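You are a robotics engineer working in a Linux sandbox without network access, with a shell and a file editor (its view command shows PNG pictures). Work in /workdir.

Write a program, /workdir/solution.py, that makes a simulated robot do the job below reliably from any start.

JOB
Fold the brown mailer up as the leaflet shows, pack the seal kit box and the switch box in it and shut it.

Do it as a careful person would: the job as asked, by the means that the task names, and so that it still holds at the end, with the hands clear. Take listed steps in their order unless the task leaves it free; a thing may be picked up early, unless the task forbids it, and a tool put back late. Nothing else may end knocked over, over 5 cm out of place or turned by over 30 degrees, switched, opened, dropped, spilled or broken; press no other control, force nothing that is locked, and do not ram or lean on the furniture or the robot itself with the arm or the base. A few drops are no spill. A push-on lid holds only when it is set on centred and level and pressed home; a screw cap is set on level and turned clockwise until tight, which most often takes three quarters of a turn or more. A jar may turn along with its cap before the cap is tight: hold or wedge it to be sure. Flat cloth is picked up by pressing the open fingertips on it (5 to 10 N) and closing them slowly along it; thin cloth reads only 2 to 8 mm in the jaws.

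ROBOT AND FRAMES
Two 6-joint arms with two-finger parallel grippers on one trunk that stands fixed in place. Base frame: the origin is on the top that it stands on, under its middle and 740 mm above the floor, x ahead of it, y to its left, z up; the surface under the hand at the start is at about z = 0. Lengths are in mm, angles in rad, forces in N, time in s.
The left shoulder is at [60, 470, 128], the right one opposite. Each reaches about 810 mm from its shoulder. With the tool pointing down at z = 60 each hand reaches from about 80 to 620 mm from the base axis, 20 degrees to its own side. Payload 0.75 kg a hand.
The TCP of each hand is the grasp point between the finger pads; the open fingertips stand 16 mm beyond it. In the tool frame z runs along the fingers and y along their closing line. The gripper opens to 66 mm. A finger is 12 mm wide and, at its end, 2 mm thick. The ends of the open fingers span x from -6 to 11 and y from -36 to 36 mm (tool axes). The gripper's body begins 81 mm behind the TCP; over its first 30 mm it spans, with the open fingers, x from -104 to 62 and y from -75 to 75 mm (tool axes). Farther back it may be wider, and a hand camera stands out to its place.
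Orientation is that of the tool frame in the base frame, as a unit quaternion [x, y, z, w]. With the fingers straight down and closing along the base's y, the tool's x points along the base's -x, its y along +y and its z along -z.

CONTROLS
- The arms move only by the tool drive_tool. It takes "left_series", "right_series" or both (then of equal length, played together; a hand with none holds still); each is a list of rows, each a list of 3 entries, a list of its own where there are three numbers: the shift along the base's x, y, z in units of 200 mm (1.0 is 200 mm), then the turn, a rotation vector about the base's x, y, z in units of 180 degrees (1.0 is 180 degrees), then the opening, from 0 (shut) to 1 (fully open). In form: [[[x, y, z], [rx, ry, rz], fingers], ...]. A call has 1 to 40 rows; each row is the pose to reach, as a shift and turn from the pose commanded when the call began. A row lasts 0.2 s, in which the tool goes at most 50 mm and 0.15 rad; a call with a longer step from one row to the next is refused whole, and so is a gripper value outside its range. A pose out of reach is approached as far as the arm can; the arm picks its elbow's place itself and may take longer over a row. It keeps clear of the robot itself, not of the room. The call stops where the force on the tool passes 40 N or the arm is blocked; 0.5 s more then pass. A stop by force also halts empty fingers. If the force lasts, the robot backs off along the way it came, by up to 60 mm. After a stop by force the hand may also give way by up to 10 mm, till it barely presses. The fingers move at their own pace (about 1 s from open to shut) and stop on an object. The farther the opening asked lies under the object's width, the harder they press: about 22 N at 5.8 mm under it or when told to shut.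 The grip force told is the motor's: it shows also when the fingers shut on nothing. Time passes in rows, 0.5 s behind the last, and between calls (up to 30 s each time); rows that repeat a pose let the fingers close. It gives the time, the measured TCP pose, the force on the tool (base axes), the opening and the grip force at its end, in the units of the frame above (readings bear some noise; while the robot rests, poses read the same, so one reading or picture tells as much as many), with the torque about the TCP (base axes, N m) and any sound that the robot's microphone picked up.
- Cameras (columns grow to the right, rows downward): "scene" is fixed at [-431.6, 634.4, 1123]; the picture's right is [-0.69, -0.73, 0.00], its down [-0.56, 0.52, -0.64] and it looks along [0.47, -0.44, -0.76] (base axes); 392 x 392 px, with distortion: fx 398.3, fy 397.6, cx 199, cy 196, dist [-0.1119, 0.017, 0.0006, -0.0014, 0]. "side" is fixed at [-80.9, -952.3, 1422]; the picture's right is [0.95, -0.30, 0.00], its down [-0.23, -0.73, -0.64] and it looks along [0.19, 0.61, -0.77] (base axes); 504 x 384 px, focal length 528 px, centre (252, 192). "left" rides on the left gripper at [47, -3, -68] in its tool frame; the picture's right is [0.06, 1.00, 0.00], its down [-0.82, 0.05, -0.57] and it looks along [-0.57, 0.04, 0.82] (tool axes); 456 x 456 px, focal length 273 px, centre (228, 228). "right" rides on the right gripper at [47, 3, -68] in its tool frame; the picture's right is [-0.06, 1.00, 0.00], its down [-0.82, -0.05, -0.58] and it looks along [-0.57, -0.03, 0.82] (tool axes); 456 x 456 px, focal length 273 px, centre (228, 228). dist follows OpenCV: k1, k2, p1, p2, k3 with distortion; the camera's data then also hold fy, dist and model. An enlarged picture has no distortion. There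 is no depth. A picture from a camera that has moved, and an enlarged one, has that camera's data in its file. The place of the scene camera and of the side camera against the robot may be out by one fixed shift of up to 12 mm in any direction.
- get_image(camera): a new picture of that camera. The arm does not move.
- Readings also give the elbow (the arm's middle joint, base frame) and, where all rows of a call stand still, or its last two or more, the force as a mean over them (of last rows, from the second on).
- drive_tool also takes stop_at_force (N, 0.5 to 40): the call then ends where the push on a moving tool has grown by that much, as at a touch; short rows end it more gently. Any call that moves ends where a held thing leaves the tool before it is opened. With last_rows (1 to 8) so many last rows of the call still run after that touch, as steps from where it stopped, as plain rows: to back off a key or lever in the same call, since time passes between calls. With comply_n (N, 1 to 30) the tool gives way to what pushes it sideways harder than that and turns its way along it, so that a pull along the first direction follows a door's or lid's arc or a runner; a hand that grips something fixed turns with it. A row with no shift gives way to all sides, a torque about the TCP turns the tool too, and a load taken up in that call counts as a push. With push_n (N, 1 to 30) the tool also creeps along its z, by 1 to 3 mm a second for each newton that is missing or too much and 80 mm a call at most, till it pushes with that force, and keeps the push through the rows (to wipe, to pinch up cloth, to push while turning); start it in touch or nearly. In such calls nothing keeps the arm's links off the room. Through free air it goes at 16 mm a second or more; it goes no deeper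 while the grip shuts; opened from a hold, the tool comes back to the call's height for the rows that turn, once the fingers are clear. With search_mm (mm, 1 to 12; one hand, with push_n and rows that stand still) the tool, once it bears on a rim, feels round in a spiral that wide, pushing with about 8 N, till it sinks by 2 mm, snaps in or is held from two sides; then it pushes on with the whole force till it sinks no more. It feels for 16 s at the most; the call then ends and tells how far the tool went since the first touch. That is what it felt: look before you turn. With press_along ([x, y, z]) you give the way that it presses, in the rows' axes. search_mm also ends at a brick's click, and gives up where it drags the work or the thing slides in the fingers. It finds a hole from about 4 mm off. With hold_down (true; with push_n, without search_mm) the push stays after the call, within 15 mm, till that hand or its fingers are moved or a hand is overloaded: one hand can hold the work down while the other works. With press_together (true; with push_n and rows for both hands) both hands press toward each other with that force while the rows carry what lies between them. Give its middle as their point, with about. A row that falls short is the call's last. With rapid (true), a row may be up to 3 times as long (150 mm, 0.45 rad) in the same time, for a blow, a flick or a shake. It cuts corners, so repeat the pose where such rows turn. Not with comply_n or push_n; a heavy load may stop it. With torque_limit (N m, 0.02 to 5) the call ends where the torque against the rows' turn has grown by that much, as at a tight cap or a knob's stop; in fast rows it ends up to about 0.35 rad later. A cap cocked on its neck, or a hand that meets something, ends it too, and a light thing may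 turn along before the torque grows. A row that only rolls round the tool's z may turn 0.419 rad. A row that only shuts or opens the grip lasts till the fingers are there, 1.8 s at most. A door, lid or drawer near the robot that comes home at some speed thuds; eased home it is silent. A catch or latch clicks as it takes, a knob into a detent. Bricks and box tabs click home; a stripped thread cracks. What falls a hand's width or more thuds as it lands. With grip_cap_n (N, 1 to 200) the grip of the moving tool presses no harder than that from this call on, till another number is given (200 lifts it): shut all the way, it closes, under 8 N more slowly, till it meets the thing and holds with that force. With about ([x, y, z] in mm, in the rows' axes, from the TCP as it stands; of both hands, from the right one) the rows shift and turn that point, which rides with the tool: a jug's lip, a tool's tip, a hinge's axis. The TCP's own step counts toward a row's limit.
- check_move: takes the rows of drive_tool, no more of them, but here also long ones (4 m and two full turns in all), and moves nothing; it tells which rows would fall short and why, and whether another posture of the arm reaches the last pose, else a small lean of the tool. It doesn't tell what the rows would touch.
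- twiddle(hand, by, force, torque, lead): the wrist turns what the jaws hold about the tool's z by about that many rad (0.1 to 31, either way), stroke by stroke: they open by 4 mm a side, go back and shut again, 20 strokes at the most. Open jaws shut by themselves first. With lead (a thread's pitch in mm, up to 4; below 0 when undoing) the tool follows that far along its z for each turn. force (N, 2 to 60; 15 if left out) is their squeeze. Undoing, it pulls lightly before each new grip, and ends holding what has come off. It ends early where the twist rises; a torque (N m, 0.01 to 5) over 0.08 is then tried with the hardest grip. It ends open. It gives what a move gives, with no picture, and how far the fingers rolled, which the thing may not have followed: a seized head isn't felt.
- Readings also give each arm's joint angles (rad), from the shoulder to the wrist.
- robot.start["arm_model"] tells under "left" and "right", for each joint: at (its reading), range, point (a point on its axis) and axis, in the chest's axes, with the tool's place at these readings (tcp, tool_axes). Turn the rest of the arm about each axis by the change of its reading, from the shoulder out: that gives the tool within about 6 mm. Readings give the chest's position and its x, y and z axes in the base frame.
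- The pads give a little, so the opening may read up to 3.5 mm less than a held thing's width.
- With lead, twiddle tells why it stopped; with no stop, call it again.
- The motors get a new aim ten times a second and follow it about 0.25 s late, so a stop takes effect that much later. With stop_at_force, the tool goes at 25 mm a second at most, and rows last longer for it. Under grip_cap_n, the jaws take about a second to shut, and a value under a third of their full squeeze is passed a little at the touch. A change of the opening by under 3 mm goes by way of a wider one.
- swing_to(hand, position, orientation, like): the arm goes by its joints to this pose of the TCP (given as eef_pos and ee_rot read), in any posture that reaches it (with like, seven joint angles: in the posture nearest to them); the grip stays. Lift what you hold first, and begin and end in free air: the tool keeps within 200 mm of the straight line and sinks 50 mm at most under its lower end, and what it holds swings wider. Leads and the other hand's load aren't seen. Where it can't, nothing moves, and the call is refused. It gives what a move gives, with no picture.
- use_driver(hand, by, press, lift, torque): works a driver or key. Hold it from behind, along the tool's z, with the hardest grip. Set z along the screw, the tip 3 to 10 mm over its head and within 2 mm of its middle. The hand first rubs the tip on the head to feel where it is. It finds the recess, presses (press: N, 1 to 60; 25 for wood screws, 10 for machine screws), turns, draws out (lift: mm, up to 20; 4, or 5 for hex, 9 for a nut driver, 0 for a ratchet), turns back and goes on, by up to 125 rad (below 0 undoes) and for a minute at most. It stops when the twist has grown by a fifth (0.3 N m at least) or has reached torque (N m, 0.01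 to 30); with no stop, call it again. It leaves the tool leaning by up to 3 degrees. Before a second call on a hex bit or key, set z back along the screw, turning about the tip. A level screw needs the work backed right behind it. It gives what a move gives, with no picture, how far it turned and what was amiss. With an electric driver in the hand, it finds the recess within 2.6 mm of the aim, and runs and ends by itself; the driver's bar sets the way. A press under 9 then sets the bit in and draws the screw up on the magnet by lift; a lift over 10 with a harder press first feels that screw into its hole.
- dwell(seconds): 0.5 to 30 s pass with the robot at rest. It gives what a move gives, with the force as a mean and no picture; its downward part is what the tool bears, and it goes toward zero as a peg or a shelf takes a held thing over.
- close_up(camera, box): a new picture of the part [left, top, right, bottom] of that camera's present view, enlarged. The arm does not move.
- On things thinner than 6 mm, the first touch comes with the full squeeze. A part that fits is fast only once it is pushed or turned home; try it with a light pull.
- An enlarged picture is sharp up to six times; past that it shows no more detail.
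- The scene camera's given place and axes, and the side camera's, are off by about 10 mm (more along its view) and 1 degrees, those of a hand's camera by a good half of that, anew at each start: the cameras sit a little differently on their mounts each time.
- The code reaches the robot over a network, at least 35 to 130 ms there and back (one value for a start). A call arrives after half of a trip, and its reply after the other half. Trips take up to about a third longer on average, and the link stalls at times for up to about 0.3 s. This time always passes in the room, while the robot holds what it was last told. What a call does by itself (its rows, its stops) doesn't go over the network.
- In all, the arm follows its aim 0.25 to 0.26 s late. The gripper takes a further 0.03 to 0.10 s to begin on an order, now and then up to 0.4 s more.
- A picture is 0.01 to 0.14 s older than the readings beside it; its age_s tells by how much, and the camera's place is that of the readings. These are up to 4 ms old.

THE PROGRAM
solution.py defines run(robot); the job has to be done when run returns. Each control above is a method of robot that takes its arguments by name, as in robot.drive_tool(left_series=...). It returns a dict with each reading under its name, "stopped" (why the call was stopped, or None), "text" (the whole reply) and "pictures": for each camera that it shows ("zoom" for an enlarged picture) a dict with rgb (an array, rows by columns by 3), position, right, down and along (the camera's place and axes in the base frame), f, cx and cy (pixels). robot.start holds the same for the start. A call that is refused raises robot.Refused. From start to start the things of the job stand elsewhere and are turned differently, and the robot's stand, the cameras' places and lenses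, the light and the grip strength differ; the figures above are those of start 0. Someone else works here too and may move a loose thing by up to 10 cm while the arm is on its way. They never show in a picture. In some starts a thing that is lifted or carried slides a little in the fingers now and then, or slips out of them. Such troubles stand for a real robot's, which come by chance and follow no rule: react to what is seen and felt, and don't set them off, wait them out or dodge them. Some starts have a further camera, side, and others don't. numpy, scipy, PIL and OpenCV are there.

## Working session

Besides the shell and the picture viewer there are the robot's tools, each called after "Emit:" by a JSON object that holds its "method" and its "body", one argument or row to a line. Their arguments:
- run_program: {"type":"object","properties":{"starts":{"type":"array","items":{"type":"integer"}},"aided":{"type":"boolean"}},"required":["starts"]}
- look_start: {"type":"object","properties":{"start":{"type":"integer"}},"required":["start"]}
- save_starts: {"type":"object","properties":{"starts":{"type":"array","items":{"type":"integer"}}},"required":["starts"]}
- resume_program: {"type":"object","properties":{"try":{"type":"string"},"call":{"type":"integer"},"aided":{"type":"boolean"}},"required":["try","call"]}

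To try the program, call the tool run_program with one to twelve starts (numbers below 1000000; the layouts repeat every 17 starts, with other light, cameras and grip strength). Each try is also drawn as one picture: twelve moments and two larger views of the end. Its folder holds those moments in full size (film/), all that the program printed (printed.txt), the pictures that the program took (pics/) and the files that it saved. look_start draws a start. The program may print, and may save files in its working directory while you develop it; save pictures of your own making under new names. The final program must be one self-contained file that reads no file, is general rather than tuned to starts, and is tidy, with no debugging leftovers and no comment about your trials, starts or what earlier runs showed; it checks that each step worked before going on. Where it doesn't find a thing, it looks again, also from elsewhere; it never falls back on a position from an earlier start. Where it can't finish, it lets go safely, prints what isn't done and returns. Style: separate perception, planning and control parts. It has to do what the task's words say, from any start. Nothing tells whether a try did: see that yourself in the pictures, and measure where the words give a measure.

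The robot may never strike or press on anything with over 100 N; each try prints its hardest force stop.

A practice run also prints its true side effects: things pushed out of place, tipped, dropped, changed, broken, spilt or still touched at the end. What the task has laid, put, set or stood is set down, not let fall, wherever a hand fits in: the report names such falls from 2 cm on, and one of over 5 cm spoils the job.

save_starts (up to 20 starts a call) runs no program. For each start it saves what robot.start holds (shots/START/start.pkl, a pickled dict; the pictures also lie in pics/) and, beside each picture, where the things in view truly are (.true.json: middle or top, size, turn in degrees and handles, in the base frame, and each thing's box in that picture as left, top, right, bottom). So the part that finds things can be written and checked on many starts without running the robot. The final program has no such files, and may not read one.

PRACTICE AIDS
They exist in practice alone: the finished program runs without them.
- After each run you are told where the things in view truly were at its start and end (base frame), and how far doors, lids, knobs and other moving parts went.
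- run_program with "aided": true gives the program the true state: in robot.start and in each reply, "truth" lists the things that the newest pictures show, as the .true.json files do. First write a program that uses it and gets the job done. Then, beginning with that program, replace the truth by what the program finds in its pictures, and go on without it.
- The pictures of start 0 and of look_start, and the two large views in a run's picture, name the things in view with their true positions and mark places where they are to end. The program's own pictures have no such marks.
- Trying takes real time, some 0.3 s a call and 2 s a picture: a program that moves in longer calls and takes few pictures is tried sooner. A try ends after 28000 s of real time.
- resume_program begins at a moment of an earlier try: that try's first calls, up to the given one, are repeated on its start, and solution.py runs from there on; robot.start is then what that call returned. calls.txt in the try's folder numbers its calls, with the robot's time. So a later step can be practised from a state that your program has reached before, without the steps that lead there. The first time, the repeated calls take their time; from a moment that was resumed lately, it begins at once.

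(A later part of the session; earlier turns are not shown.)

```bash
cd /workdir && cat src/10_geometry.py src/20_mailer.py src/30_arm.py
```

```text
"""Fold a roll-end mailer, pack two boxes in it and shut it.

Parts, in order: geometry and models, planning, control, perception, the job.
Lengths are in mm. Angles are in degrees, except for joint angles (rad).
"""
import re
from collections import Counter, namedtuple
from copy import copy
from functools import partial
from itertools import product

import cv2
import numpy as np
from scipy.ndimage import distance_transform_edt, map_coordinates
from scipy.optimize import least_squares
from scipy.spatial import ConvexHull, cKDTree
from scipy.spatial.transform import Rotation

# =============================================================== geometry

UP = np.array([0.0, 0.0, 1.0])
SIGN = {'left': 1.0, 'right': -1.0}
OTHER = {'left': 'right', 'right': 'left'}
END = {'back': 1.0, 'front': -1.0}


class Mishap(Exception):
    """A step did not go as planned; it may be tried again after a new look."""


class Unfinished(Exception):
    """A step could not be done, even after several tries."""


def unit(v):
    v = np.asarray(v, float)
    return v / np.linalg.norm(v)


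def sin(a):
    return np.sin(np.radians(a))


def cos(a):
    return np.cos(np.radians(a))


def wrapped(a, period=360.0):
    return (a + period / 2) % period - period / 2


def rotvec(R):
    return cv2.Rodrigues(R)[0].ravel()


def rotation(v):
    return cv2.Rodrigues(np.asarray(v, float))[0]


def rot_y(a):
    c, s = np.cos(a), np.sin(a)
    return np.array([[c, 0, s], [0, 1, 0], [-s, 0, c]])


def rot_z(a):
    c, s = np.cos(a), np.sin(a)
    return np.array([[c, -s, 0], [s, c, 0], [0, 0, 1]])


def yawed(degrees):
    return rot_z(np.radians(degrees))


def aim(body, x):
    """Tool axes with the gripper's body lying toward `body` and its x axis near `x`."""
    z = -unit(body)
    x = unit(np.asarray(x, float) - z * (z @ x))
    return np.column_stack([x, np.cross(z, x), z])


def tween(keys, step):
    """The key tuples with others put between them, no two more than `step` apart."""
    keys = np.array(keys, float)
    out = [keys[0]]
    for a, b in zip(keys, keys[1:]):
        n = max(1, int(np.ceil(np.abs(b - a).max() / step)))
        out += [a + (b - a) * k / n for k in range(1, n + 1)]
    return out


def cuboid(x, y, z):
    return np.array(list(product(x, y, z)), float)


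def surface_points(corners, spacing):
    """Points that cover the convex hull of the corners."""
    corners = np.array(corners, float)
    points = []
    for a, b, c in corners[ConvexHull(corners).simplices]:
        n = int(max(np.linalg.norm(e) for e in (b - a, c - a, c - b)) / spacing) + 1
        points += [a + (b - a) * i / n + (c - a) * j / n for i in range(n + 1) for j in range(n + 1 - i)]
    points = np.array(points)
    _, keep = np.unique(np.round(points / (0.7 * spacing)), axis=0, return_index=True)
    return np.vstack([points[keep], corners])


# =============================================================== the mailer
# Its frame: u runs from the front wall toward the lid, v to the left, w up.

CARD = 3.0
WALL_U, EAR_V, LID_U, TUCK_U, WING_V = 61.5, 95.0, 129.5, 249.0, 87.0
OUTER_V, TOP_V, INNER_V, EAR_EDGE_V = 98.3, 166.3, 173.2, 152.0
Panel = namedtuple('Panel', 'parent outward crease outline')


def rectangle(u0, u1, v0, v1):
    return [(u0, v0), (u1, v0), (u1, v1), (u0, v1)]


def mirrored(outline, su, sv):
    return [(su * u, sv * v) for u, v in outline]


def symmetric(half):
    return half + mirrored(half[::-1], 1, -1)


def cut_panels():
    """The panels of the blank as they lie when it is flat; parents come first."""
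    wing = [(132.5, 87), (133, 91), (138, 103), (146, 114.5), (157, 126), (170, 137), (184, 145.4),
            (222, 145.4), (242.5, 87)]
    ear = [(65, 95), (65, 149), (67, 152), (112, 152), (126, 128), (127, 95)]
    inner = [(57, INNER_V), (57, 239), (44, 239), (43, 242), (23, 242), (22, 239)]
    panels = {
        'base': Panel(None, None, 0, rectangle(-WALL_U, WALL_U, -OUTER_V, OUTER_V)),
        'back': Panel('base', (1, 0), WALL_U, rectangle(WALL_U, LID_U, -EAR_V, EAR_V)),
        'lid': Panel('back', (1, 0), LID_U, rectangle(LID_U, TUCK_U, -WING_V, WING_V)),
        'tuck': Panel('lid', (1, 0), TUCK_U,
                      symmetric([(310, 64), (308, 72), (301, 79.5), (292, 82.3), (TUCK_U, 82.3)])),
        'front': Panel('base', (-1, 0), WALL_U, symmetric([(-WALL_U, 95), (-129, 95), (-129, 10), (-122, 7)])),
    }
    for side, s in SIGN.items():
        panels[f'{side} wing'] = Panel('lid', (0, s), WING_V, mirrored(wing, 1, s))
        for end, e in END.items():
            panels[f'{side} {end} ear'] = Panel(end, (0, s), EAR_V, mirrored(ear, e, s))
        panels[f'{side} outer'] = Panel('base', (0, s), OUTER_V, rectangle(-WALL_U, WALL_U, s * OUTER_V, s * TOP_V))
        panels[f'{side} top'] = Panel(f'{side} outer', (0, s), TOP_V, rectangle(-57.5, 57.5, s * TOP_V, s * INNER_V))
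        panels[f'{side} inner'] = Panel(f'{side} top', (0, s), INNER_V,
                                        mirrored(inner, 1, s) + mirrored(inner[::-1], -1, s))
    return panels


PANELS = cut_panels()
CREASES = [name for name in PANELS if name != 'base']


class Mailer:
    """One state of the mailer: where its base lies and how far each crease is folded."""

    def __init__(self, x, y, yaw, angles=None):
        self.x, self.y, self.yaw = float(x), float(y), float(yaw)
        self.angles = {name: float((angles or {}).get(name, 0.0)) for name in CREASES}
        self.axes = yawed(yaw)
        self._frames = {'base': (self.axes, np.array([self.x, self.y, 0.0]))}

    def __getitem__(self, crease):
        return self.angles[crease]

    def bent(self, angles):
        return Mailer(self.x, self.y, self.yaw, {**self.angles, **angles})

    def placed(self, x, y, yaw):
        return Mailer(x, y, yaw, self.angles)

    def frame(self, name):
        """Rotation and shift that take a panel from the flat blank to where it is."""
        if name not in self._frames:
            panel = PANELS[name]
            du, dv = panel.outward
            fold = rotation(np.array([dv, -du, 0.0]) * np.radians(self.angles[name]))
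            hinge = np.array([du * panel.crease, dv * panel.crease, CARD / 2])
            R, t = self.frame(panel.parent)
            self._frames[name] = (R @ fold, t + R @ (hinge - fold @ hinge))
        return self._frames[name]

    def point(self, name, u, v, w=CARD / 2):
        R, t = self.frame(name)
        return t + R @ (u, v, w)

    def at(self, u, v, w):
        return self.point('base', u, v, w)

    def local(self, points):
        """Places in the mailer's own frame."""
        return (np.asarray(points) - self.at(0, 0, 0)) @ self.axes

    def sliding_to(self, place, step=20.0):
        """The mailer at even steps on its way to a place (x, y, yaw)."""
        move = np.array([place[0] - self.x, place[1] - self.y, wrapped(place[2] - self.yaw)])
        return [self.placed(*((self.x, self.y, self.yaw) + part / (1, 1, 4))) for part in tween([(0, 0, 0), move * (1, 1, 4)], step)]

# =============================================================== the arms

JOINT_LOW = np.array([-3.054, -1.815, 0.035, -3.054, -1.8326, -3.054])
JOINT_HIGH = np.array([3.054, 1.2217, 3.1067, 3.054, 2.199, 3.054])
UPPER_ARM, FOREARM, WRIST_TO_TCP = np.array([59.55, 0.0, 300.0]), 300.0, 199.7
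FULL_GAP = 66.0
TIP = np.array([2.5, 0.0, 16.0])
Way = namedtuple('Way', 'P R gap mailer')


def way(place, R, gap, mailer=None, point=TIP):
    """A waypoint that puts a point of the tool at a place, with the mailer as it should then be."""
    return Way(np.asarray(place, float) - R @ point, R, float(gap), mailer)


def shifted(w, shift):
    return w._replace(P=w.P + shift)


def backed(w, distance):
    return shifted(w, -distance * w.R[:, 2])


def fingertip(gap, side):
    """The inner edge of the end of one finger, in the tool frame."""
    return TIP + (0.0, side * gap / 2, 0.0)


def shoulder(hand):
    return np.array([60.0, 470.0 * SIGN[hand], 128.0])


def linkage(hand, q):
    """TCP, tool axes, a point on each joint's axis, and those axes, for the drawn geometry."""
    s = -SIGN[hand]
    base = rot_z(s * q[0])
    upper = base @ rot_y(q[1])
    fore = upper @ rot_y(q[2])
    rolled = fore @ rot_z(s * q[3])
    pitched = rolled @ rot_y(q[4])
    tool = pitched @ rot_z(s * q[5])
    start = shoulder(hand)
    elbow = start + upper @ UPPER_ARM
    wrist = elbow + fore[:, 2] * FOREARM
    axes = np.array([s * UP, base[:, 1], base[:, 1], s * fore[:, 2], rolled[:, 1], s * pitched[:, 2]])
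    return wrist + tool[:, 2] * WRIST_TO_TCP, tool, np.array([start, start, elbow, wrist, wrist, wrist]), axes


def reach_wrist(hand, wrist):
    """The first three joints that put the wrist at a place, or None."""
    offset = wrist - shoulder(hand)
    radius, upper = np.hypot(*offset[:2]), np.linalg.norm(UPPER_ARM)
    c = (offset @ offset - upper ** 2 - FOREARM ** 2) / (2 * upper * FOREARM)
    if abs(c) > 1:
        return None
    bend, kink = np.arccos(c), np.arctan2(UPPER_ARM[0], UPPER_ARM[2])
    pitch = np.arctan2(radius, offset[2]) - np.arctan2(FOREARM * np.sin(bend), upper + FOREARM * c)
    return np.array([-SIGN[hand] * np.arctan2(offset[1], offset[0]), pitch - kink, bend + kink])


def solve_joints(hand, P, R, flipped):
    """Joint angles for a pose, with the wrist bent one way or the other; None if out of reach."""
    s = -SIGN[hand]
    q = reach_wrist(hand, P - R[:, 2] * WRIST_TO_TCP)
    if q is None:
        return None
    M = (rot_z(s * q[0]) @ rot_y(q[1] + q[2])).T @ R
    roll, pitch, spin = np.arctan2(M[1, 2], M[0, 2]), np.arccos(np.clip(M[2, 2], -1, 1)), np.arctan2(M[2, 1], -M[2, 0])
    if flipped:
        roll, pitch, spin = roll - np.copysign(np.pi, roll), -pitch, spin - np.copysign(np.pi, spin)
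    return np.array([*q, s * roll, pitch, s * spin])


class Arm:
    """One arm as it truly is: the errors of its readings, and how its joints sag and stick.

    `errors` holds six joint offsets, the turn and shift of the hand camera on its mount,
    and the turn and shift of the arm's foot.
    """
    GIVE = 1 / np.array([130.0, 490.0, 600.0, 42.0, 100.0, 20.0])
    SAG = np.radians([0, 0.21, 0.118, 0.4, 0.35, 0])
    STICK = np.radians([0.2, 0.6, 0.3, 0.2, 0.28, 0.28])
    STICK_PER_LOAD = np.radians([0, 0.082, 0.08, 0, 0, 0])

    def __init__(self, hand):
        self.hand = hand
        self.errors = np.zeros(18)
        self.foot = shoulder(hand) * (1, 1, 0)
        self.q = np.zeros(6)
        self.heading = np.zeros(6)
        self.bias = np.zeros(6)
        self.push = np.zeros(3)
        self.gap = FULL_GAP
        self.commanded = None

    def pose(self, q, errors=None):
        e = self.errors if errors is None else errors
        P, R = linkage(self.hand, q + e[:6])[:2]
        tilt = rotation(e[12:15])
        return self.foot + tilt @ (P - self.foot) + e[15:18], tilt @ R

    def joints(self, P, R, flipped):
        e = self.errors
        tilt = rotation(e[12:15])
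        q = solve_joints(self.hand, tilt.T @ (P - e[15:18] - self.foot) + self.foot, tilt.T @ R, flipped)
        return None if q is None else q - e[:6]

    def weight_torques(self, q):
        _, R, points, axes = linkage(self.hand, q)
        start, elbow, wrist = points[[0, 2, 3]]
        masses = [(0.79, start + (elbow - start) * 0.7, 1), (0.32, elbow + (wrist - elbow) * 0.35, 2),
                  (0.41, elbow + (wrist - elbow) * 0.84, 3), (0.115, wrist + R[:, 2] * 47, 4),
                  (0.42, wrist + R @ (-34, 0, 95), 5), (0.18, wrist + R[:, 2] * 145, 5)]
        torques = np.zeros(6)
        for mass, centre, last in masses:
            moments = np.cross((centre - points) / 1000, (0, 0, -9.81 * mass))
            torques[:last + 1] += (axes * moments).sum(1)[:last + 1]
        return torques

    def order_for(self, q):
        """The joint command that brings the joints to q next, and makes the tip push as asked."""
        P, R, points, axes = linkage(self.hand, q + self.errors[:6])
        bias = (axes * np.cross((P + R @ TIP - points) / 1000, self.push)).sum(1) * self.GIVE
        self.heading = np.clip(self.heading + (q + bias - self.q - self.bias) / np.radians(0.08), -1, 1)
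        self.q, self.bias = q, bias
        weight = self.weight_torques(q)
        return q - self.SAG * weight + self.heading * (self.STICK + self.STICK_PER_LOAD * np.abs(weight)) + bias

    def rest_at(self, q):
        self.q, self.heading, self.bias, self.push = q, np.zeros(6), np.zeros(6), np.zeros(3)
        self.commanded = self.order_for(q)
```

```bash
cd /workdir && cat src/40_planner.py src/50_motion.py
```

```text
# =============================================================== planning

def finger_corners(gap, side):
    return np.array([(2.5 + a * min(6 + 0.305 * d, 27), side * (gap / 2 + y), 16 - d)
                     for d in (0, 70, 90) for a in (-1, 1) for y in (0.087 * d, 2 + 0.4 * d)])


HAND_PARTS = [cuboid((-28, 28), (-75, 75), (-81, -111)), cuboid((35, 66), (-20, 20), (-60, -100)),
              cuboid((-110, -20), (-25, 25), (-81, -150)), cuboid((-35, 35), (-35, 35), (-111, -215))]
HAND_POINTS = np.vstack([surface_points(part, 14) for part in HAND_PARTS])
FINGER_POINTS = surface_points(finger_corners(0, 1), 9)
MAST_RADIUS, MAST_FOOT, LINK_RADIUS, SHOULDER_RADIUS = 25.0, 50.0, 38.0, 105.0
Plan = namedtuple('Plan', 'hand flipped margin option')


def outline_distances(outline, origin=400):
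    picture = np.ones((2 * origin, 2 * origin), np.uint8)
    cv2.fillPoly(picture, [np.round(np.array(outline)[:, ::-1] + origin).astype(np.int32)], 0)
    return distance_transform_edt(picture).astype(np.float32)


PANEL_DISTANCES = {name: outline_distances(panel.outline) for name, panel in PANELS.items()}


def panel_distance(mailer, name, points):
    R, t = mailer.frame(name)
    local = (points - t) @ R
    index = np.clip(np.round(local[:, :2]).astype(int) + 400, 0, 799)
    beside = PANEL_DISTANCES[name][index[:, 0], index[:, 1]]
    return np.hypot(beside, np.maximum(np.abs(local[:, 2] - CARD / 2) - CARD, 0))


def hand_points(P, R, gap):
    """Points on the gripper's body, and points on its fingers."""
    finger = FINGER_POINTS + (0, gap / 2, 0)
    return P + HAND_POINTS @ R.T, P + np.vstack([finger, finger * (1, -1, 1)]) @ R.T


def link_points(hand, q):
    start, elbow, wrist = linkage(hand, q)[2][[0, 2, 3]]
    return np.vstack([np.linspace(start, elbow, 8)[3:], np.linspace(elbow, wrist, 10)])


class Planner:
    """Rates hand paths by their room from joint limits, the robot, the mailer and other things."""

    def __init__(self, arms, table=None):
        self.arms = arms
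        self.table = table

    def other_arm(self, hand):
        arm = self.arms[OTHER[hand]]
        return (cKDTree(np.vstack(hand_points(*arm.pose(arm.q), arm.gap))[::2]),
                cKDTree(link_points(arm.hand, arm.q)))

    def room(self, hand, q, gap, mailer, touched=(), other=None):
        """Distances (mm) from the arm to all that it must keep off; the fingers may touch some panels."""
        body, fingers = hand_points(*self.arms[hand].pose(q), gap)
        whole, links = np.vstack([body, fingers]), link_points(hand, q)
        from_mast = np.hypot(whole[:, 0], whole[:, 1]) - np.where(whole[:, 2] < 100, MAST_FOOT, MAST_RADIUS)
        from_shoulder = np.hypot(whole[:, 0] - 60, np.abs(whole[:, 1]) - 470) + np.maximum(whole[:, 2] - 220, 0)
        room = {'table': body[:, 2].min() if 'base' in touched else whole[:, 2].min(),
                'mast': min(from_mast.min(), np.hypot(links[:, 0], links[:, 1]).min() - MAST_RADIUS - LINK_RADIUS) - 8,
                'shoulder': min(from_shoulder.min() - SHOULDER_RADIUS, (2.7 - q[2]) * 100)}
        if self.table is not None:
            room['things'] = min(self.table.room(body if 'things' in touched else whole),
                                 self.table.room(links) - LINK_RADIUS)
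        if other is not None:
            sparse = whole[::3]
            room['other arm'] = min(other[0].query(sparse, distance_upper_bound=150)[0].min(),
                                    other[0].query(links, distance_upper_bound=150)[0].min() - LINK_RADIUS,
                                    other[1].query(sparse, distance_upper_bound=150)[0].min() - LINK_RADIUS, 100) - 10
        for name in CREASES if mailer is not None else ():
            R, t = mailer.frame(name)
            if R[2, 2] > 0.998 and abs(mailer.point(name, *PANELS[name].outline[0])[2]) < 6:
                continue
            distance = panel_distance(mailer, name, body if name in touched else whole)
            room[name] = distance.min() - 0.5 * np.count_nonzero(distance == 0)
        return room

    def margins(self, hand, ways, flipped, touched=(), other=None):
        """The least room of each kind along a path, with the joints' room reckoned in mm too."""
        least, before = {}, None
        for w in ways:
            q = self.arms[hand].joints(w.P, w.R, flipped)
            if q is None or (before is not None and np.abs(q - before).max() > 2.5):
                return {'reach': -100.0}
            before = q
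            room = self.room(hand, q, w.gap, w.mailer, ('base', *touched), other)
            spare = min((q - JOINT_LOW).min(), (JOINT_HIGH - q).min()) - 0.03
            room['joints'] = min(100 * spare, 400 * spare, 100 * (q[2] - 0.53))
            room['wrist'] = (abs(q[4]) - 0.18) * 80
            for kind, value in room.items():
                least[kind] = min(least.get(kind, np.inf), value)
        return least

    @staticmethod
    def soft_least(margins):
        values = np.minimum(list(margins.values()), 40.0)
        return -5.0 * np.log(np.exp(-values / 5.0).sum())

    def choose(self, options, path_of, touched=(), beside_other=False):
        """The best of the options. Each begins with a hand; path_of(*option) gives its waypoints."""
        best = None
        for option in options:
            hand, ways = option[0], path_of(*option)
            other = self.other_arm(hand) if beside_other else None
            for flipped in (False, True):
                margin = self.soft_least(self.margins(hand, ways, flipped, touched, other))
                if best is None or margin > best.margin:
                    best = Plan(hand, flipped, margin, option)
        return best

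    def raised(self, hand, q, height, radius=None, bearing=None):
        """q with the wrist moved up to a height, and drawn in or round if asked."""
        offset = linkage(hand, q)[2][3] - shoulder(hand)
        up = max(offset[2], height - shoulder(hand)[2])
        out = min(np.hypot(*offset[:2]), 470.0, np.sqrt(max(575 ** 2 - up ** 2, 0))) if radius is None else radius
        angle = np.arctan2(offset[1], offset[0]) if bearing is None else -SIGN[hand] * bearing
        wrist = shoulder(hand) + (out * np.cos(angle), out * np.sin(angle), up)
        first = reach_wrist(hand, wrist)
        return q if first is None else np.r_[first, q[3:]]

    def route(self, hand, goal, gap, mailer, touched=()):
        """Postures to swing through, the goal included, that keep the arm clear on its way there."""
        start, other = self.arms[hand].q, self.other_arm(hand)

        def clearance(q):
            return min(self.room(hand, q, gap, mailer, touched, other).values())

        wanted = min(25.0, clearance(start) - 3, clearance(goal) - 3)
        routes = [[goal]]
        for height in (340, 440, 520):
            a, b = self.raised(hand, start, height), self.raised(hand, goal, height)
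            routes += [[a, goal], [b, goal], [a, b, goal]]
        for bearing in (0.4, -0.1):
            c, d = (self.raised(hand, q, 480, 330, bearing) for q in (start, goal))
            routes += [[c, d, goal], [self.raised(hand, start, 480), c, d, self.raised(hand, goal, 480), goal]]
        best = (-np.inf, None)
        for route in routes:
            least = np.inf
            for q in tween([start, *route], 0.1)[1:-1]:
                least = min(least, clearance(q))
                if least <= best[0]:
                    break
            if least >= wanted:
                return route
            if least > best[0]:
                best = (least, route)
        if best[0] < min(0.0, wanted - 10):
            raise Mishap(f'no clear way for the {hand} arm')
        return best[1]


# =============================================================== control

class Rig:
    """Moves the arms along waypoints given in the true base frame."""

    def __init__(self, robot):
        self.robot = robot
        self.reading = robot.start
        self.arms = {hand: Arm(hand) for hand in SIGN}
        self.planner = Planner(self.arms)
        self.heard = ''
        self.adrift = set(SIGN)
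        for hand, arm in self.arms.items():
            arm.rest_at(self.joints(hand))

    def joints(self, hand):
        return np.array(self.reading[f'{hand}_joint angles'])[[0, 1, 3, 4, 5, 6]]

    def gap(self, hand):
        return self.reading[f'{hand}_finger_gap']

    def here(self, hand):
        arm = self.arms[hand]
        return Way(*arm.pose(arm.q), arm.gap, None)

    def call(self, control, hands=(), loose=False, **arguments):
        """One call to the robot. With `loose`, card that slips from the fingers is no mishap."""
        try:
            self.reading = getattr(self.robot, control)(**arguments)
        except self.robot.Refused as refusal:
            self.give_up(hands, f'{control} was refused: {refusal}')
        self.heard += self.reading['text']
        stopped = self.reading['stopped']
        if stopped:
            self.adrift = set(SIGN)
        if (stopped and not (loose and 'left the tool' in stopped)) or 'out of reach' in self.reading['text']:
            self.give_up(hands, stopped or 'a pose was out of reach')

    def give_up(self, hands, why):
        for hand in hands:
            self.arms[hand].rest_at(self.joints(hand))
            self.adrift.add(hand)
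        raise Mishap(why)

    def order(self, hand, joints):
        """Command a posture outright. This also gives an arm a known command again after a stop."""
        P, R = linkage(hand, joints)[:2]
        self.call('swing_to', [hand], hand=hand, position=P.tolist(),
                  orientation=Rotation.from_matrix(R).as_quat().tolist(), like=[*joints[:2], 0.0, *joints[2:]])
        self.arms[hand].commanded = joints
        self.adrift.discard(hand)

    def wait(self, seconds):
        for _ in range(-(-seconds // 30)):
            self.call('dwell', seconds=min(seconds, 30))

    def swing(self, hand, goal):
        """Joint-space move, in pieces short enough for the tool to keep near its straight line."""
        arm = self.arms[hand]
        path = np.array([linkage(hand, q)[0] for q in np.linspace(arm.q, goal, 9)])
        bulge = np.linalg.norm(path - np.linspace(path[0], path[-1], 9), axis=1).max()
        if bulge > 150 or path[:, 2].min() < min(path[0, 2], path[-1, 2]) - 35:
            self.swing(hand, (arm.q + goal) / 2)
            return self.swing(hand, goal)
        self.order(hand, arm.order_for(goal))

    def travel(self, hand, w, flipped, mailer, touched=()):
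        """Through free air to a waypoint; the grip stays as it is."""
        goal = self.arms[hand].joints(w.P, w.R, flipped)
        if goal is None:
            raise Mishap('a pose is out of reach')
        self.travel_to(hand, goal, mailer, touched)

    def travel_to(self, hand, goal, mailer, touched=()):
        if np.abs(goal - self.arms[hand].q).max() > 0.01:
            for q in self.planner.route(hand, goal, self.arms[hand].gap, mailer, touched):
                self.swing(hand, q)

    def follow(self, hand, ways, step=20.0, turn=7.0, hold=0, **options):
        """Along straight lines through the waypoints, by at most `step` mm and `turn` degrees a row."""
        arm = self.arms[hand]
        flipped = arm.q[4] + arm.errors[4] < 0
        last, q, targets = self.here(hand), arm.q, []
        for w in ways:
            goal = arm.joints(w.P, w.R, flipped)
            if goal is None:
                raise Mishap('a pose is out of reach')
            shift, spin = w.P - last.P, rotvec(w.R @ last.R.T)
            n = int(max(np.linalg.norm(shift) / step, np.degrees(np.linalg.norm(spin)) / turn,
                        np.abs(goal - q).max() / 0.2) - 1e-3) + 1
            targets += [(arm.joints(last.P + shift * k / n, rotation(spin * k / n) @ last.R, flipped), w.gap)
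                        for k in range(1, n + 1)]
            last, q = w, goal
        rows, q0 = [], arm.commanded
        for q, gap in targets + targets[-1:] * hold:
            q = arm.order_for(q)
            (P0, R0), (P, R) = linkage(hand, q0)[:2], linkage(hand, q)[:2]
            n = int(max(np.linalg.norm(P - P0) / 46, np.linalg.norm(rotvec(R @ R0.T)) / 0.14)) + 1
            rows += [(q0 + (q - q0) * k / n, gap) for k in range(1, n + 1)]
            q0 = q
        self.play(hand, rows, **options)

    def play(self, hand, rows, **options):
        """Send postures and openings to an arm; after a harmless stop, go on from the row that it ended in."""
        arm = self.arms[hand]
        while rows:
            for stopped in sorted(self.adrift, key=hand.__eq__):
                self.order(stopped, self.arms[stopped].commanded)
            (P0, R0), series = linkage(hand, arm.commanded)[:2], []
            for q, arm.gap in rows[:20]:
                P, R = linkage(hand, q)[:2]
                series.append([((P - P0) / 200).tolist(), (rotvec(R @ R0.T) / np.pi).tolist(), arm.gap / FULL_GAP])
            self.call('drive_tool', [hand], **{f'{hand}_series': series}, **options)
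            row = re.search(r'row (\d+)', self.reading['stopped'] or '')
            played = int(row.group(1)) if row else len(series)
            arm.commanded, rows = rows[played - 1][0], rows[played - (played > 1 and bool(row)):]

    def grip(self, hand, gap, force=200):
        self.follow(hand, [self.here(hand)._replace(gap=gap)], hold=3, grip_cap_n=force, loose=True)

    def open(self, hand):
        if self.arms[hand].gap < FULL_GAP:
            self.grip(hand, FULL_GAP)

    def rise(self, hand, bearing):
        """Up out of everything's way, and round to a bearing from the shoulder (rad, inward)."""
        q = self.planner.raised(hand, self.arms[hand].q, 560)
        high = self.planner.raised(hand, q, 560, 260, bearing)
        for goal in (q, np.r_[high[:3], 0.0, np.pi - 0.1 - high[1] - high[2], 0.0]):
            if np.abs(goal - self.arms[hand].q).max() > 0.05:
                self.swing(hand, goal)

    def push(self, hand, force):
        """From the next move on, the fingertips push with this force (N) on what they touch."""
        self.arms[hand].push = force

    def press(self, hand, newtons):
        self.push(hand, -newtons * UP)

    def feel(self, hand, w, point):
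        """Touch down at a waypoint; how much higher than planned a point of the tool came to rest."""
        self.follow(hand, [shifted(w, 6 * UP), shifted(w, 2 * UP)])
        self.press(hand, 10)
        self.follow(hand, [shifted(w, -UP)], hold=1)
        P, R = self.arms[hand].pose(self.joints(hand))
        self.press(hand, 0)
        self.follow(hand, [shifted(w, 7 * UP)])
        return (P + R @ point - w.P - w.R @ point)[2]
```

```bash
cd /workdir && cat src/65_eyes.py src/70_paths.py
```

```text
CAMERA_IN_TOOL = np.array([47.0, 0.0, -68.0])
ARM_ERROR_SPREAD = np.array([0.03, 0.01, 0.01, 0.05, 0.05, 0.05] + [0.01] * 3 + [6] * 3 + [0.005] * 3 + [6, 6, 2])


def camera_of(picture):
    axes = np.column_stack([picture['right'], picture['down'], picture['along']])
    return np.array(picture['position'], float), Rotation.from_matrix(axes).as_matrix()


def view_way(target, distance, elevation, bearing, roll=0.0):
    """The hand's camera looks at a target past the open fingers."""
    body = np.array([cos(elevation) * cos(bearing), cos(elevation) * sin(bearing), sin(elevation)])
    R = aim(body, -UP) @ yawed(roll) @ rot_y(np.radians(24))
    return way(np.asarray(target) + distance * body, R, FULL_GAP, None, CAMERA_IN_TOOL)


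class Eyes:
    """Takes the pictures, and knows where each camera truly is."""

    def __init__(self, rig):
        self.rig, self.planner = rig, rig.planner
        pictures = rig.robot.start['pictures']
        self.whole = {name: pictures[name] for name in ('scene', 'side') if name in pictures}
        self.fixed = {name: camera_of(picture) for name, picture in self.whole.items()}
        self.mounts = {}
        for hand in SIGN:
            (P, R), (position, axes) = linkage(hand, rig.joints(hand))[:2], camera_of(pictures[hand])
            self.mounts[hand] = (R.T @ (position - P), R.T @ axes)

    def hand_camera(self, hand, q, errors):
        (P, R), (offset, axes) = self.rig.arms[hand].pose(q, errors), self.mounts[hand]
        return P + R @ (offset + errors[9:12]), R @ rotation(errors[6:9]) @ axes

    def hand_view(self, hand):
        self.rig.call('dwell', seconds=0.6)
        picture = self.rig.robot.get_image(camera=hand)['pictures'][hand]
        return View(picture, *self.hand_camera(hand, self.rig.joints(hand), self.rig.arms[hand].errors))

    def fixed_view(self, name, points=None):
        """An enlarged picture of some points, or of all that the camera sees."""
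        whole = self.whole[name]
        size = np.array(whole['rgb'].shape[1::-1])
        low, high = np.zeros(2), size
        if points is not None:
            pixels = View(whole, *self.fixed[name]).project(points)
            low, high = np.clip(pixels.min(0) - 20, 0, size - 60), np.clip(pixels.max(0) + 20, 60, size)
        reply = self.rig.robot.close_up(camera=name, box=[int(edge) for edge in (*low, *high)])
        return View(reply['pictures']['zoom'], *self.fixed[name])

    def watch(self, hand, ways, mailer):
        """A picture from the first of the waypoints that the hand has room for."""
        other = self.planner.other_arm(hand)
        rooms = [min(25, *self.planner.margins(hand, [w._replace(mailer=mailer)], False, (), other).values())
                 for w in ways]
        if max(rooms) < 5:
            raise Mishap(f'the {hand} hand has no room to look')
        self.rig.open(hand)
        self.rig.travel(hand, ways[int(np.argmax(rooms))], False, mailer)
        return self.hand_view(hand)

    def survey(self, turn):
        """Pictures of the whole table, with both hands high above it."""
        views = []
        for bearing in (1.1 + turn, 0.1 + turn):
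            for hand in SIGN:
                self.rig.open(hand)
                self.rig.rise(hand, bearing)
            views += [self.hand_view(hand) for hand in SIGN]
            views += [self.fixed_view(name) for name in self.fixed]
        return views

    def calibration_postures(self, hand, blank, count):
        """Postures, as unlike as can be, from which the hand's camera sees much of the blank's outline."""
        arm, other = self.rig.arms[hand], self.planner.other_arm(hand)
        outline = placed_points(panel_frames(blank), EDGE_PANEL, EDGE_POINT)
        outline = outline[np.isinf(first_hits(panel_frames(blank), blank.at(0, 0, 900), outline + 4 * EDGE_OUT @ blank.axes.T)[1])]
        random, postures = np.random.default_rng(0), []
        for _ in range(2500):
            u, v, *pose = random.uniform((-40, -120, 230, 45, 0, -180), (230, 120, 400, 88, 360, 180))
            w = view_way(blank.at(u, v, 0), *pose)
            q = arm.joints(w.P, w.R, False)
            if q is None or abs(q[3]) > 1.7 or not 0.6 < q[2] < 2.4 or w.P[0] < 70:
                continue
            position, axes = self.hand_camera(hand, q, arm.errors)
            x, y, z = ((outline - position) @ axes).T
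            shown = np.count_nonzero((np.abs(x) < 0.8 * z) & (y > -0.8 * z) & (y < 0.7 * z - 1.3 * np.minimum(np.abs(x), 0.6 * z)))
            if shown > 210 and min(self.planner.margins(hand, [w], False, (), other).values()) > 35:
                postures.append(q)
        if len(postures) < count:
            raise Mishap(f'the {hand} hand cannot look at the blank')
        chosen, left = [arm.q], np.array(postures)
        for _ in range(count):
            spacing = np.min([np.linalg.norm((left - q) * (2, 2, 2, 1, 1, 0.6), axis=1) for q in chosen], axis=0)
            chosen.append(left[spacing.argmax()])
        tour = [chosen.pop(0)]
        while chosen:
            tour.append(chosen.pop(int(np.argmin([np.abs(q - tour[-1]).max() for q in chosen]))))
        return tour[1:]

    def solve_arms(self, shots, blank):
        """Set the arms' errors from the cameras' places relative to the blank; gives the blank's true place."""
        def errors(x, hand):
            return x[3:21] if hand == 'left' else x[21:]

        def misses(x):
            moved = Mailer(*x[:3])
            turn, out = blank.axes @ moved.axes.T, []
            for hand, q, view, whitening in shots:
                position, axes = self.hand_camera(hand, q, errors(x, hand))
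                position = blank.at(0, 0, 0) + turn @ (position - moved.at(0, 0, 0))
                out.append(whitening @ np.r_[rotvec(view.axes @ (turn @ axes).T), view.position - position])
            return np.concatenate(out)

        mean = x = np.r_[blank.x, blank.y, blank.yaw, np.zeros(36)]
        for scale in (300, 60, 15, 6, 3):
            x, _ = settle(misses, np.full(6 * len(shots), scale ** 2), x, mean,
                          np.r_[50, 50, 10, ARM_ERROR_SPREAD, ARM_ERROR_SPREAD], scale)
        if np.median(np.abs(misses(x))) > 2.5:
            raise Mishap('the pictures of the blank do not agree')
        for hand, arm in self.rig.arms.items():
            arm.errors = errors(x, hand)
        return Mailer(*x[:3])

    def calibrate(self, attempt):
        """Find the flat blank, and use it as a target to find the errors of arms and cameras."""
        views = self.survey(-0.25 * attempt)
        blank = locate(Mailer(200, 0, 0), views, 450, 180, 8.0)
        self.planner.table = Table(views, blank)
        shots, views = [], []
        for hand in SIGN:
            for q in self.calibration_postures(hand, blank, 14):
                try:
                    self.rig.travel_to(hand, q, None)
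                except Mishap:
                    continue
                view = self.hand_view(hand)
                views.append((hand, self.rig.joints(hand), view))
                information = view.align(blank, 20)
                if information is not None:
                    noise = np.linalg.inv(information) + np.diag([0.001 ** 2] * 3 + [0.3 ** 2] * 3)
                    shots.append((*views[-1], np.linalg.cholesky(np.linalg.inv(noise)).T))
            if sum(shot[0] == hand for shot in shots) < 8:
                raise Mishap(f'the {hand} camera did not see the blank well')
            self.rig.rise(hand, 0.1)
        blank = self.solve_arms(shots, blank)
        for name in list(self.fixed):
            view = self.fixed_view(name, face_points(blank))
            if view.align(blank, 12) is None or np.linalg.norm(view.position - self.fixed[name][0]) > 50:
                del self.fixed[name]
            else:
                self.fixed[name] = (view.position, view.axes)
        for hand, q, view in views:
            view.position, view.axes = self.hand_camera(hand, q, self.rig.arms[hand].errors)
        views = [view for _, _, view in views] + self.survey(0.0)
        self.planner.table = Table(views, blank)
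        return blank, views

    def mailer(self, guesses, doubtful=()):
        """The mailer as it is now; where the pictures are unclear, they are taken again from elsewhere."""
        guess, views = guesses[0], []
        points = face_points(guess)
        target = (*(points[:, :2].min(0) + points[:, :2].max(0)) / 2, 30.0)
        for bearings in ((100, 115, 85, 130, 70, 150), (135, 150, 70, 115, 100, 85)):
            for hand, s in SIGN.items():
                ways = [view_way(target, distance, elevation, s * bearing)
                        for distance, elevation in ((430, 56), (450, 47), (400, 66)) for bearing in bearings]
                views.append(self.watch(hand, ways, guess))
            views += [self.fixed_view(name, points) for name in self.fixed]
            state = fitted(guesses, views, doubtful)
            if share_found(state, views) > 0.55:
                return state
        raise Mishap('the mailer is not where or how it should be')

    def has_moved(self, mailer):
        """Whether the fixed cameras show the mailer elsewhere than it was last seen."""
        views = [self.fixed_view(name, face_points(mailer)) for name in self.fixed]
        return bool(views) and is_elsewhere(mailer, views)

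    def box(self, guess, mailer):
        """A close look from above at a box that was seen or left at about this place; None if it is not there."""
        hand = 'left' if guess.y > 0 else 'right'
        side = np.degrees(np.arctan2(*(shoulder(hand)[:2] - (guess.x, guess.y))[::-1]))
        ways = [view_way((guess.x, guess.y, guess.floor), 300, elevation, side + turn)
                for elevation in (72, 60, 48) for turn in (0, -30, 30, -60, 60, -110, 110, -150, 150)]
        view = self.watch(hand, ways, mailer)
        offsets = np.arange(-150, 150, 4.0)
        spot = spot_box(guess.name, [view], sheet(guess.x + offsets, guess.y + offsets, 0.0), guess.floor)
        return spot and fit_box(spot, view)

# =============================================================== hand paths for the folds

Grasp = namedtuple('Grasp', 'panel point slant facing')


def pinch_way(mailer, grasp, gap=0.0):
    """The fingers pinch a panel at a point; the hand lies in the panel's plane, toward `slant`."""
    R, _ = mailer.frame(grasp.panel)
    body = np.array([cos(grasp.slant), sin(grasp.slant), 0.0])
    return way(mailer.point(grasp.panel, *grasp.point), R @ aim(body, grasp.facing * np.cross(UP, body)), gap, mailer)


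def fold_ways(mailer, grasp, creases, keys, step=6.0):
    """The pinched panel is led through the key angles of the creases."""
    return [pinch_way(mailer.bent(dict(zip(creases, key))), grasp) for key in tween(keys, step)]


def ear_grasp(side, end, height, out, slant, facing=1):
    s, e = SIGN[side], END[end]
    return Grasp(f'{side} {end} ear', (e * (WALL_U + height), s * (EAR_V + out)),
                 np.degrees(np.arctan2(s * cos(slant), e * sin(slant))), facing * s * e)


WORK_PLACE = (288.0, 0.0, 0.0)
# Angles of an end wall and of the ear that it is led by.
LIFTING, BENDING = [(0, 48), (20, 40), (55, 18)], [(68, 11), (90, 0), (148, -16)]
RAISING_TOUCHES = ['left wing', 'right wing'] + [f'{side} {end} ear' for side in SIGN for end in END]


def raising_ways(mailer, end, hand, slant, facing, step=6.0):
    """Ways that lift an end wall where it lies, that bend it over at the work place, and that stand it up.

    The place allows for the slide and turn that the bending gives the base.
    """
    grasp, creases = ear_grasp(hand, end, 34, 38, slant, facing), (end, f'{hand} {end} ear')
    placed = mailer.placed(WORK_PLACE[0] + 8 * END[end], WORK_PLACE[1], 4 * SIGN[hand] * END[end])
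    return (fold_ways(mailer, grasp, creases, LIFTING, step), fold_ways(placed, grasp, creases, BENDING, step),
            fold_ways(placed, grasp, creases, BENDING[:0:-1], step))


def plan_raising(planner, mailer, end, hands=SIGN, slants=(32, 40, 50)):
    def path(*option):
        lifting, bending, _ = raising_ways(mailer, end, *option, 20)
        return [backed(lifting[0], 70)] + lifting + bending

    return planner.choose(product(hands, slants, (1, -1)), path, RAISING_TOUCHES)


def starting_place(planner, blank):
    """The nearest place that the flat blank can be slid to, where a hand has room to raise its back wall."""
    def is_free(place):
        swept = blank.sliding_to(place)
        least = min(15.0, planner.table.room(face_points(blank) + 10 * UP) - 2)
        return (all(planner.table.room(face_points(state) + 10 * UP) > least for state in swept[1:])
                and planner.table.carries(np.array([state.at(90, 0, 0) for state in swept])))

    here = (blank.x, blank.y, blank.yaw)
    places = [(x, s * y, s * yaw) for s, x, y, yaw in product((1, -1), (80, 105, 130, 155), (90, 125, 160), (5, -8, -20))]
    places.sort(key=lambda place: len(blank.sliding_to(place, 5)))
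    best = (-np.inf, here)
    for place in filter(lambda place: place == here or is_free(place), [here] + places):
        margin = plan_raising(planner, blank.placed(*place), 'back').margin
        if margin > (-7 if place == here else -4):
            return place
        best = max(best, (margin, place))
    return best[1]


def is_at(mailer, place, shift, turn):
    return np.hypot(mailer.x - place[0], mailer.y - place[1]) < shift and abs(wrapped(mailer.yaw - place[2])) < turn


def sliding_way(place, heading, lean, gap, mailer):
    """Both open fingertips stand on something flat; the hand leans toward its heading."""
    return way(place, yawed(heading) @ rot_y(np.radians(lean)) @ aim(UP, (1, 0, 0)), gap, mailer)


SPAN = 63.0


def span_way(mailer, ear, facing, tilt, outward, height, gap=SPAN):
    """One fingertip stands by a flat ear's crease, the other at its free edge; tilting lifts the edge."""
    s, e = PANELS[ear].outward[1], END[PANELS[ear].parent]
    R = mailer.axes @ aim((0, -s * sin(tilt), cos(tilt)), (facing, 0, 0))
    place = mailer.at(90 * e, s * (EAR_EDGE_V + outward - SPAN), height)
    return way(place, R, gap, mailer, fingertip(SPAN, s * facing))


def side_wall_state(mailer, side, outer, roll):
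    return mailer.bent({f'{side} outer': outer, f'{side} top': roll / 2, f'{side} inner': roll / 2})


SIDE_PARTS = ('inner', 'top', 'outer', 'back ear', 'front ear')


def is_rolled(mailer, side):
    return mailer[f'{side} outer'] > 82 and mailer[f'{side} top'] + mailer[f'{side} inner'] > 168


def flap_edge(mailer, side, u):
    return mailer.point(f'{side} inner', u, SIGN[side] * (INNER_V + 66), 0)


def turned_about(w, pivot, axis, angle):
    turn = rotation(np.radians(angle) * axis)
    return w._replace(P=pivot + turn @ (w.P - pivot), R=turn @ w.R)


# Outer wall's angle, roll of the inner wall, the fingertip's distance from the inner wall's crease,
# the hand's elevation and its opening.
FLAP_UP = [(5, 2, 60, 42, 0), (14, 6, 58, 39, 0), (30, 14, 56, 34, 0), (56, 30, 56, 30, 0)]
ROLL_UP = [(22, 10, 56, 38, 0), (32, 14, 56, 34, 0), (46, 22, 56, 30, 0), (62, 36, 56, 31, 0)]
ROLL_OVER = [ROLL_UP[-1], (74, 55, 56, 37, 30), (80, 72, 52, 45, 66), (86, 90, 43, 53, 66)]
# Roll of the inner wall, the hand's elevation, and the outer fingertip's depth under the wall's top.
ROLL_DOWN = [(90, 53, 38), (108, 59, 41), (125, 67, 43), (145, 78, 45), (162, 88, 45)]
WALL_TOP = 69.5


def roll_way(mailer, side, facing, lean, u, outer, roll, reach, elevation, gap):
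    """The upper finger leads the inner wall by its back; the lower one comes to lie on the outer wall."""
    s = SIGN[side]
    state = side_wall_state(mailer, side, outer, roll)
    R = aim((0, s * cos(elevation), sin(elevation)), (facing, 0, 0)) @ rot_y(np.radians(lean * min(outer / 80, 1)))
    place = state.point(f'{side} inner', u, s * (INNER_V + reach), 0)
    return way(place, mailer.axes @ R, gap, state, fingertip(gap, s * facing))


def clamp_way(mailer, side, facing, lean, u, elevation, depth, gap, inward=0.0):
    """The outer fingertip lies on the upright outer wall, at a depth under its top."""
    s = SIGN[side]
    R = aim((0, s * cos(elevation), sin(elevation)), (facing, 0, 0)) @ rot_y(np.radians(lean))
    place = mailer.at(u, s * (OUTER_V + CARD / 2 - inward), WALL_TOP - depth)
    return way(place, mailer.axes @ R, gap, mailer, fingertip(gap, -s * facing))


def roll_down_way(mailer, side, facing, lean, u, roll, elevation, depth):
    """The two fingers close the inner wall against the outer one, which is kept firmly on its stop."""
    gap = (CARD / 2 + depth * sin(roll) - (INNER_V - TOP_V + CARD / 2) * cos(roll)) / sin(roll - elevation)
    state = side_wall_state(mailer, side, 90, roll)
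    return clamp_way(state, side, facing, lean, u, elevation, depth, min(gap, FULL_GAP), 2.5)


def brace_way(mailer, side, slope, gap, lift=0.0):
    """The flanks of the open fingers lie on the top corners of both ears of one side, clear of the wing."""
    s, swing, flare = SIGN[side], 8, 17
    corners = [mailer.point(f'{side} {end} ear', 126.5 * e, 128 * s) for end, e in END.items()]
    flank = np.array([0, -s * sin(slope), cos(slope)])
    along = np.array([-sin(swing), s * cos(slope) * cos(swing), sin(slope) * cos(swing)])
    R = mailer.axes @ aim(along * cos(flare) + flank * sin(flare), -flank)
    return way(np.mean(corners, 0) + lift * UP, R, gap, mailer, TIP + (14.2, 0, -27))


def wing_grasp(side, height, out, slant, facing):
    s = SIGN[side]
    return Grasp(f'{side} wing', (LID_U + height, s * (WING_V + out)), s * (90 - slant), facing)


def tuck_grasp(side, slant, facing):
    return Grasp('tuck', (TUCK_U + 36, 58 * SIGN[side]), SIGN[side] * slant, facing)


# The lid's and the tuck's angle, how far the hand leans toward the front, and its room from the lid.
TUCKING = [(0, 52, -8, 30), (38, 66, -8, 8), (48, 84, 4, 2), (52, 104, 14, 0), (54, 116, 20, -1), (68, 112, 26, -1)]
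SHUTTING = [(68, 26), (80, 18), (90, 12)]


def lid_state(mailer, lid, tuck):
    """The mailer with its lid at an angle from upright."""
    return mailer.bent({'lid': lid + 90 - mailer['back'], 'tuck': tuck})


def lid_axes(mailer, side, facing, lean, tilt):
    R = aim((-sin(tilt), 0, cos(tilt)), (0, facing, 0)) @ rot_y(np.radians(-lean * facing * SIGN[side]))
    return mailer.axes @ R


def tucking_way(mailer, side, facing, lean, lid, tuck, tilt, room):
    """The front fingertip lies on the tuck; the other closes in to meet the lid."""
    state, R = lid_state(mailer, lid, tuck), lid_axes(mailer, side, facing, lean, tilt)
    place = state.point('tuck', TUCK_U + 36, 28 * SIGN[side], 0)
    normal = state.frame('lid')[0][:, 2]
    gap = (state.point('lid', TUCK_U, 0, 0) - place) @ normal / min(facing * R[:, 1] @ normal, -0.01)
    gap = min(gap + room, FULL_GAP)
    return way(place, R, gap, state, fingertip(gap, -facing))


def shutting_way(mailer, side, facing, lean, lid, tilt, gap=FULL_GAP):
    """The rear fingertip lies on the lid, near the tuck."""
    state, R = lid_state(mailer, lid, 178 - lid), lid_axes(mailer, side, facing, lean, tilt)
    return way(state.point('lid', TUCK_U - 28, 28 * SIGN[side], 0), R, gap, state, fingertip(gap, facing))


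def is_packed(box, mailer):
    """Whether a box lies in the mailer, clear of where the wings and the tuck go."""
    u, v, _ = mailer.local(box_corners(box)).T
    return u.min() > -53 and u.max() < 64 and np.abs(v).max() < 82


def box_way(box, turn, height, gap, mailer=None):
    """The fingers stand on either side of a box, across its width, their tips at a height over its floor."""
    R = aim(UP, (cos(box.yaw + turn), sin(box.yaw + turn), 0))
    return way((box.x, box.y, box.floor + height), R, gap, mailer, TIP + (14, 0, 0))


def shoulder_offset(box):
    """From the nearer shoulder to a box, seen from above."""
    return (box.x, box.y) - shoulder('left' if box.y > 0 else 'right')[:2]


def folding_zone(blank, place):
    """The outline of the table's part that the mailer sweeps over till it stands at the work place."""
    states = blank.sliding_to(place) + [blank.placed(*WORK_PLACE).bent({'back': 60})]
    points = np.vstack([face_points(state) for state in states] + [cuboid((300, 700), (-140, 140), (0,))])
    return cv2.convexHull(points[points[:, 2] < 60, :2].astype(np.float32))


def clearance(box, zone):
    return min(-cv2.pointPolygonTest(zone, (x, y), True) for x, y, _ in box_corners(box))


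def is_free_for(table, box, room):
    return table.carries(box_corners(box)) and table.room(surface_points(box_corners(box), 20)) > room


def parking_place(table, box, zone):
    """The nearest free place outside the zone, in easy reach of the hand on the box's side."""
    s = 1 if box.y > 0 else -1
    spots = [Box(box.name, x, s * y, 0.0, 0.0)
             for x in range(-40, 540, 20) for y in range(260, 800, 20)]
    spots = [spot for spot in spots if 250 < np.linalg.norm(shoulder_offset(spot)) < 480 and clearance(spot, zone) > 70]
    spots.sort(key=lambda spot: np.hypot(spot.x - box.x, spot.y - box.y))
    for spot in spots:
        if is_free_for(table, spot, 45):
            return spot
    raise Mishap(f'there is no place for the {box.name}')


def reachable_place(table, box):
    """Where a box that is too far or too near to be picked up can be slid to."""
    offset = shoulder_offset(box)
    radius = np.linalg.norm(offset)
    least = min(20.0, table.room(surface_points(box_corners(box), 20)) - 3)
    for share, turn in product((1, 0.6), (0, 20, -20, 40, -40, 60, -60)):
        length = share * (min(490 - radius, -50) if radius > 380 else max(270 - radius, 50)) / cos(turn)
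        dx, dy = yawed(turn)[:2, :2] @ offset * length / radius
        swept = [box._replace(x=box.x + k * dx, y=box.y + k * dy) for k in (0.25, 0.5, 0.75, 1)]
        if all(is_free_for(table, step, least) for step in swept):
            return swept[-1]
    raise Mishap(f'the {box.name} cannot be slid within reach')
```

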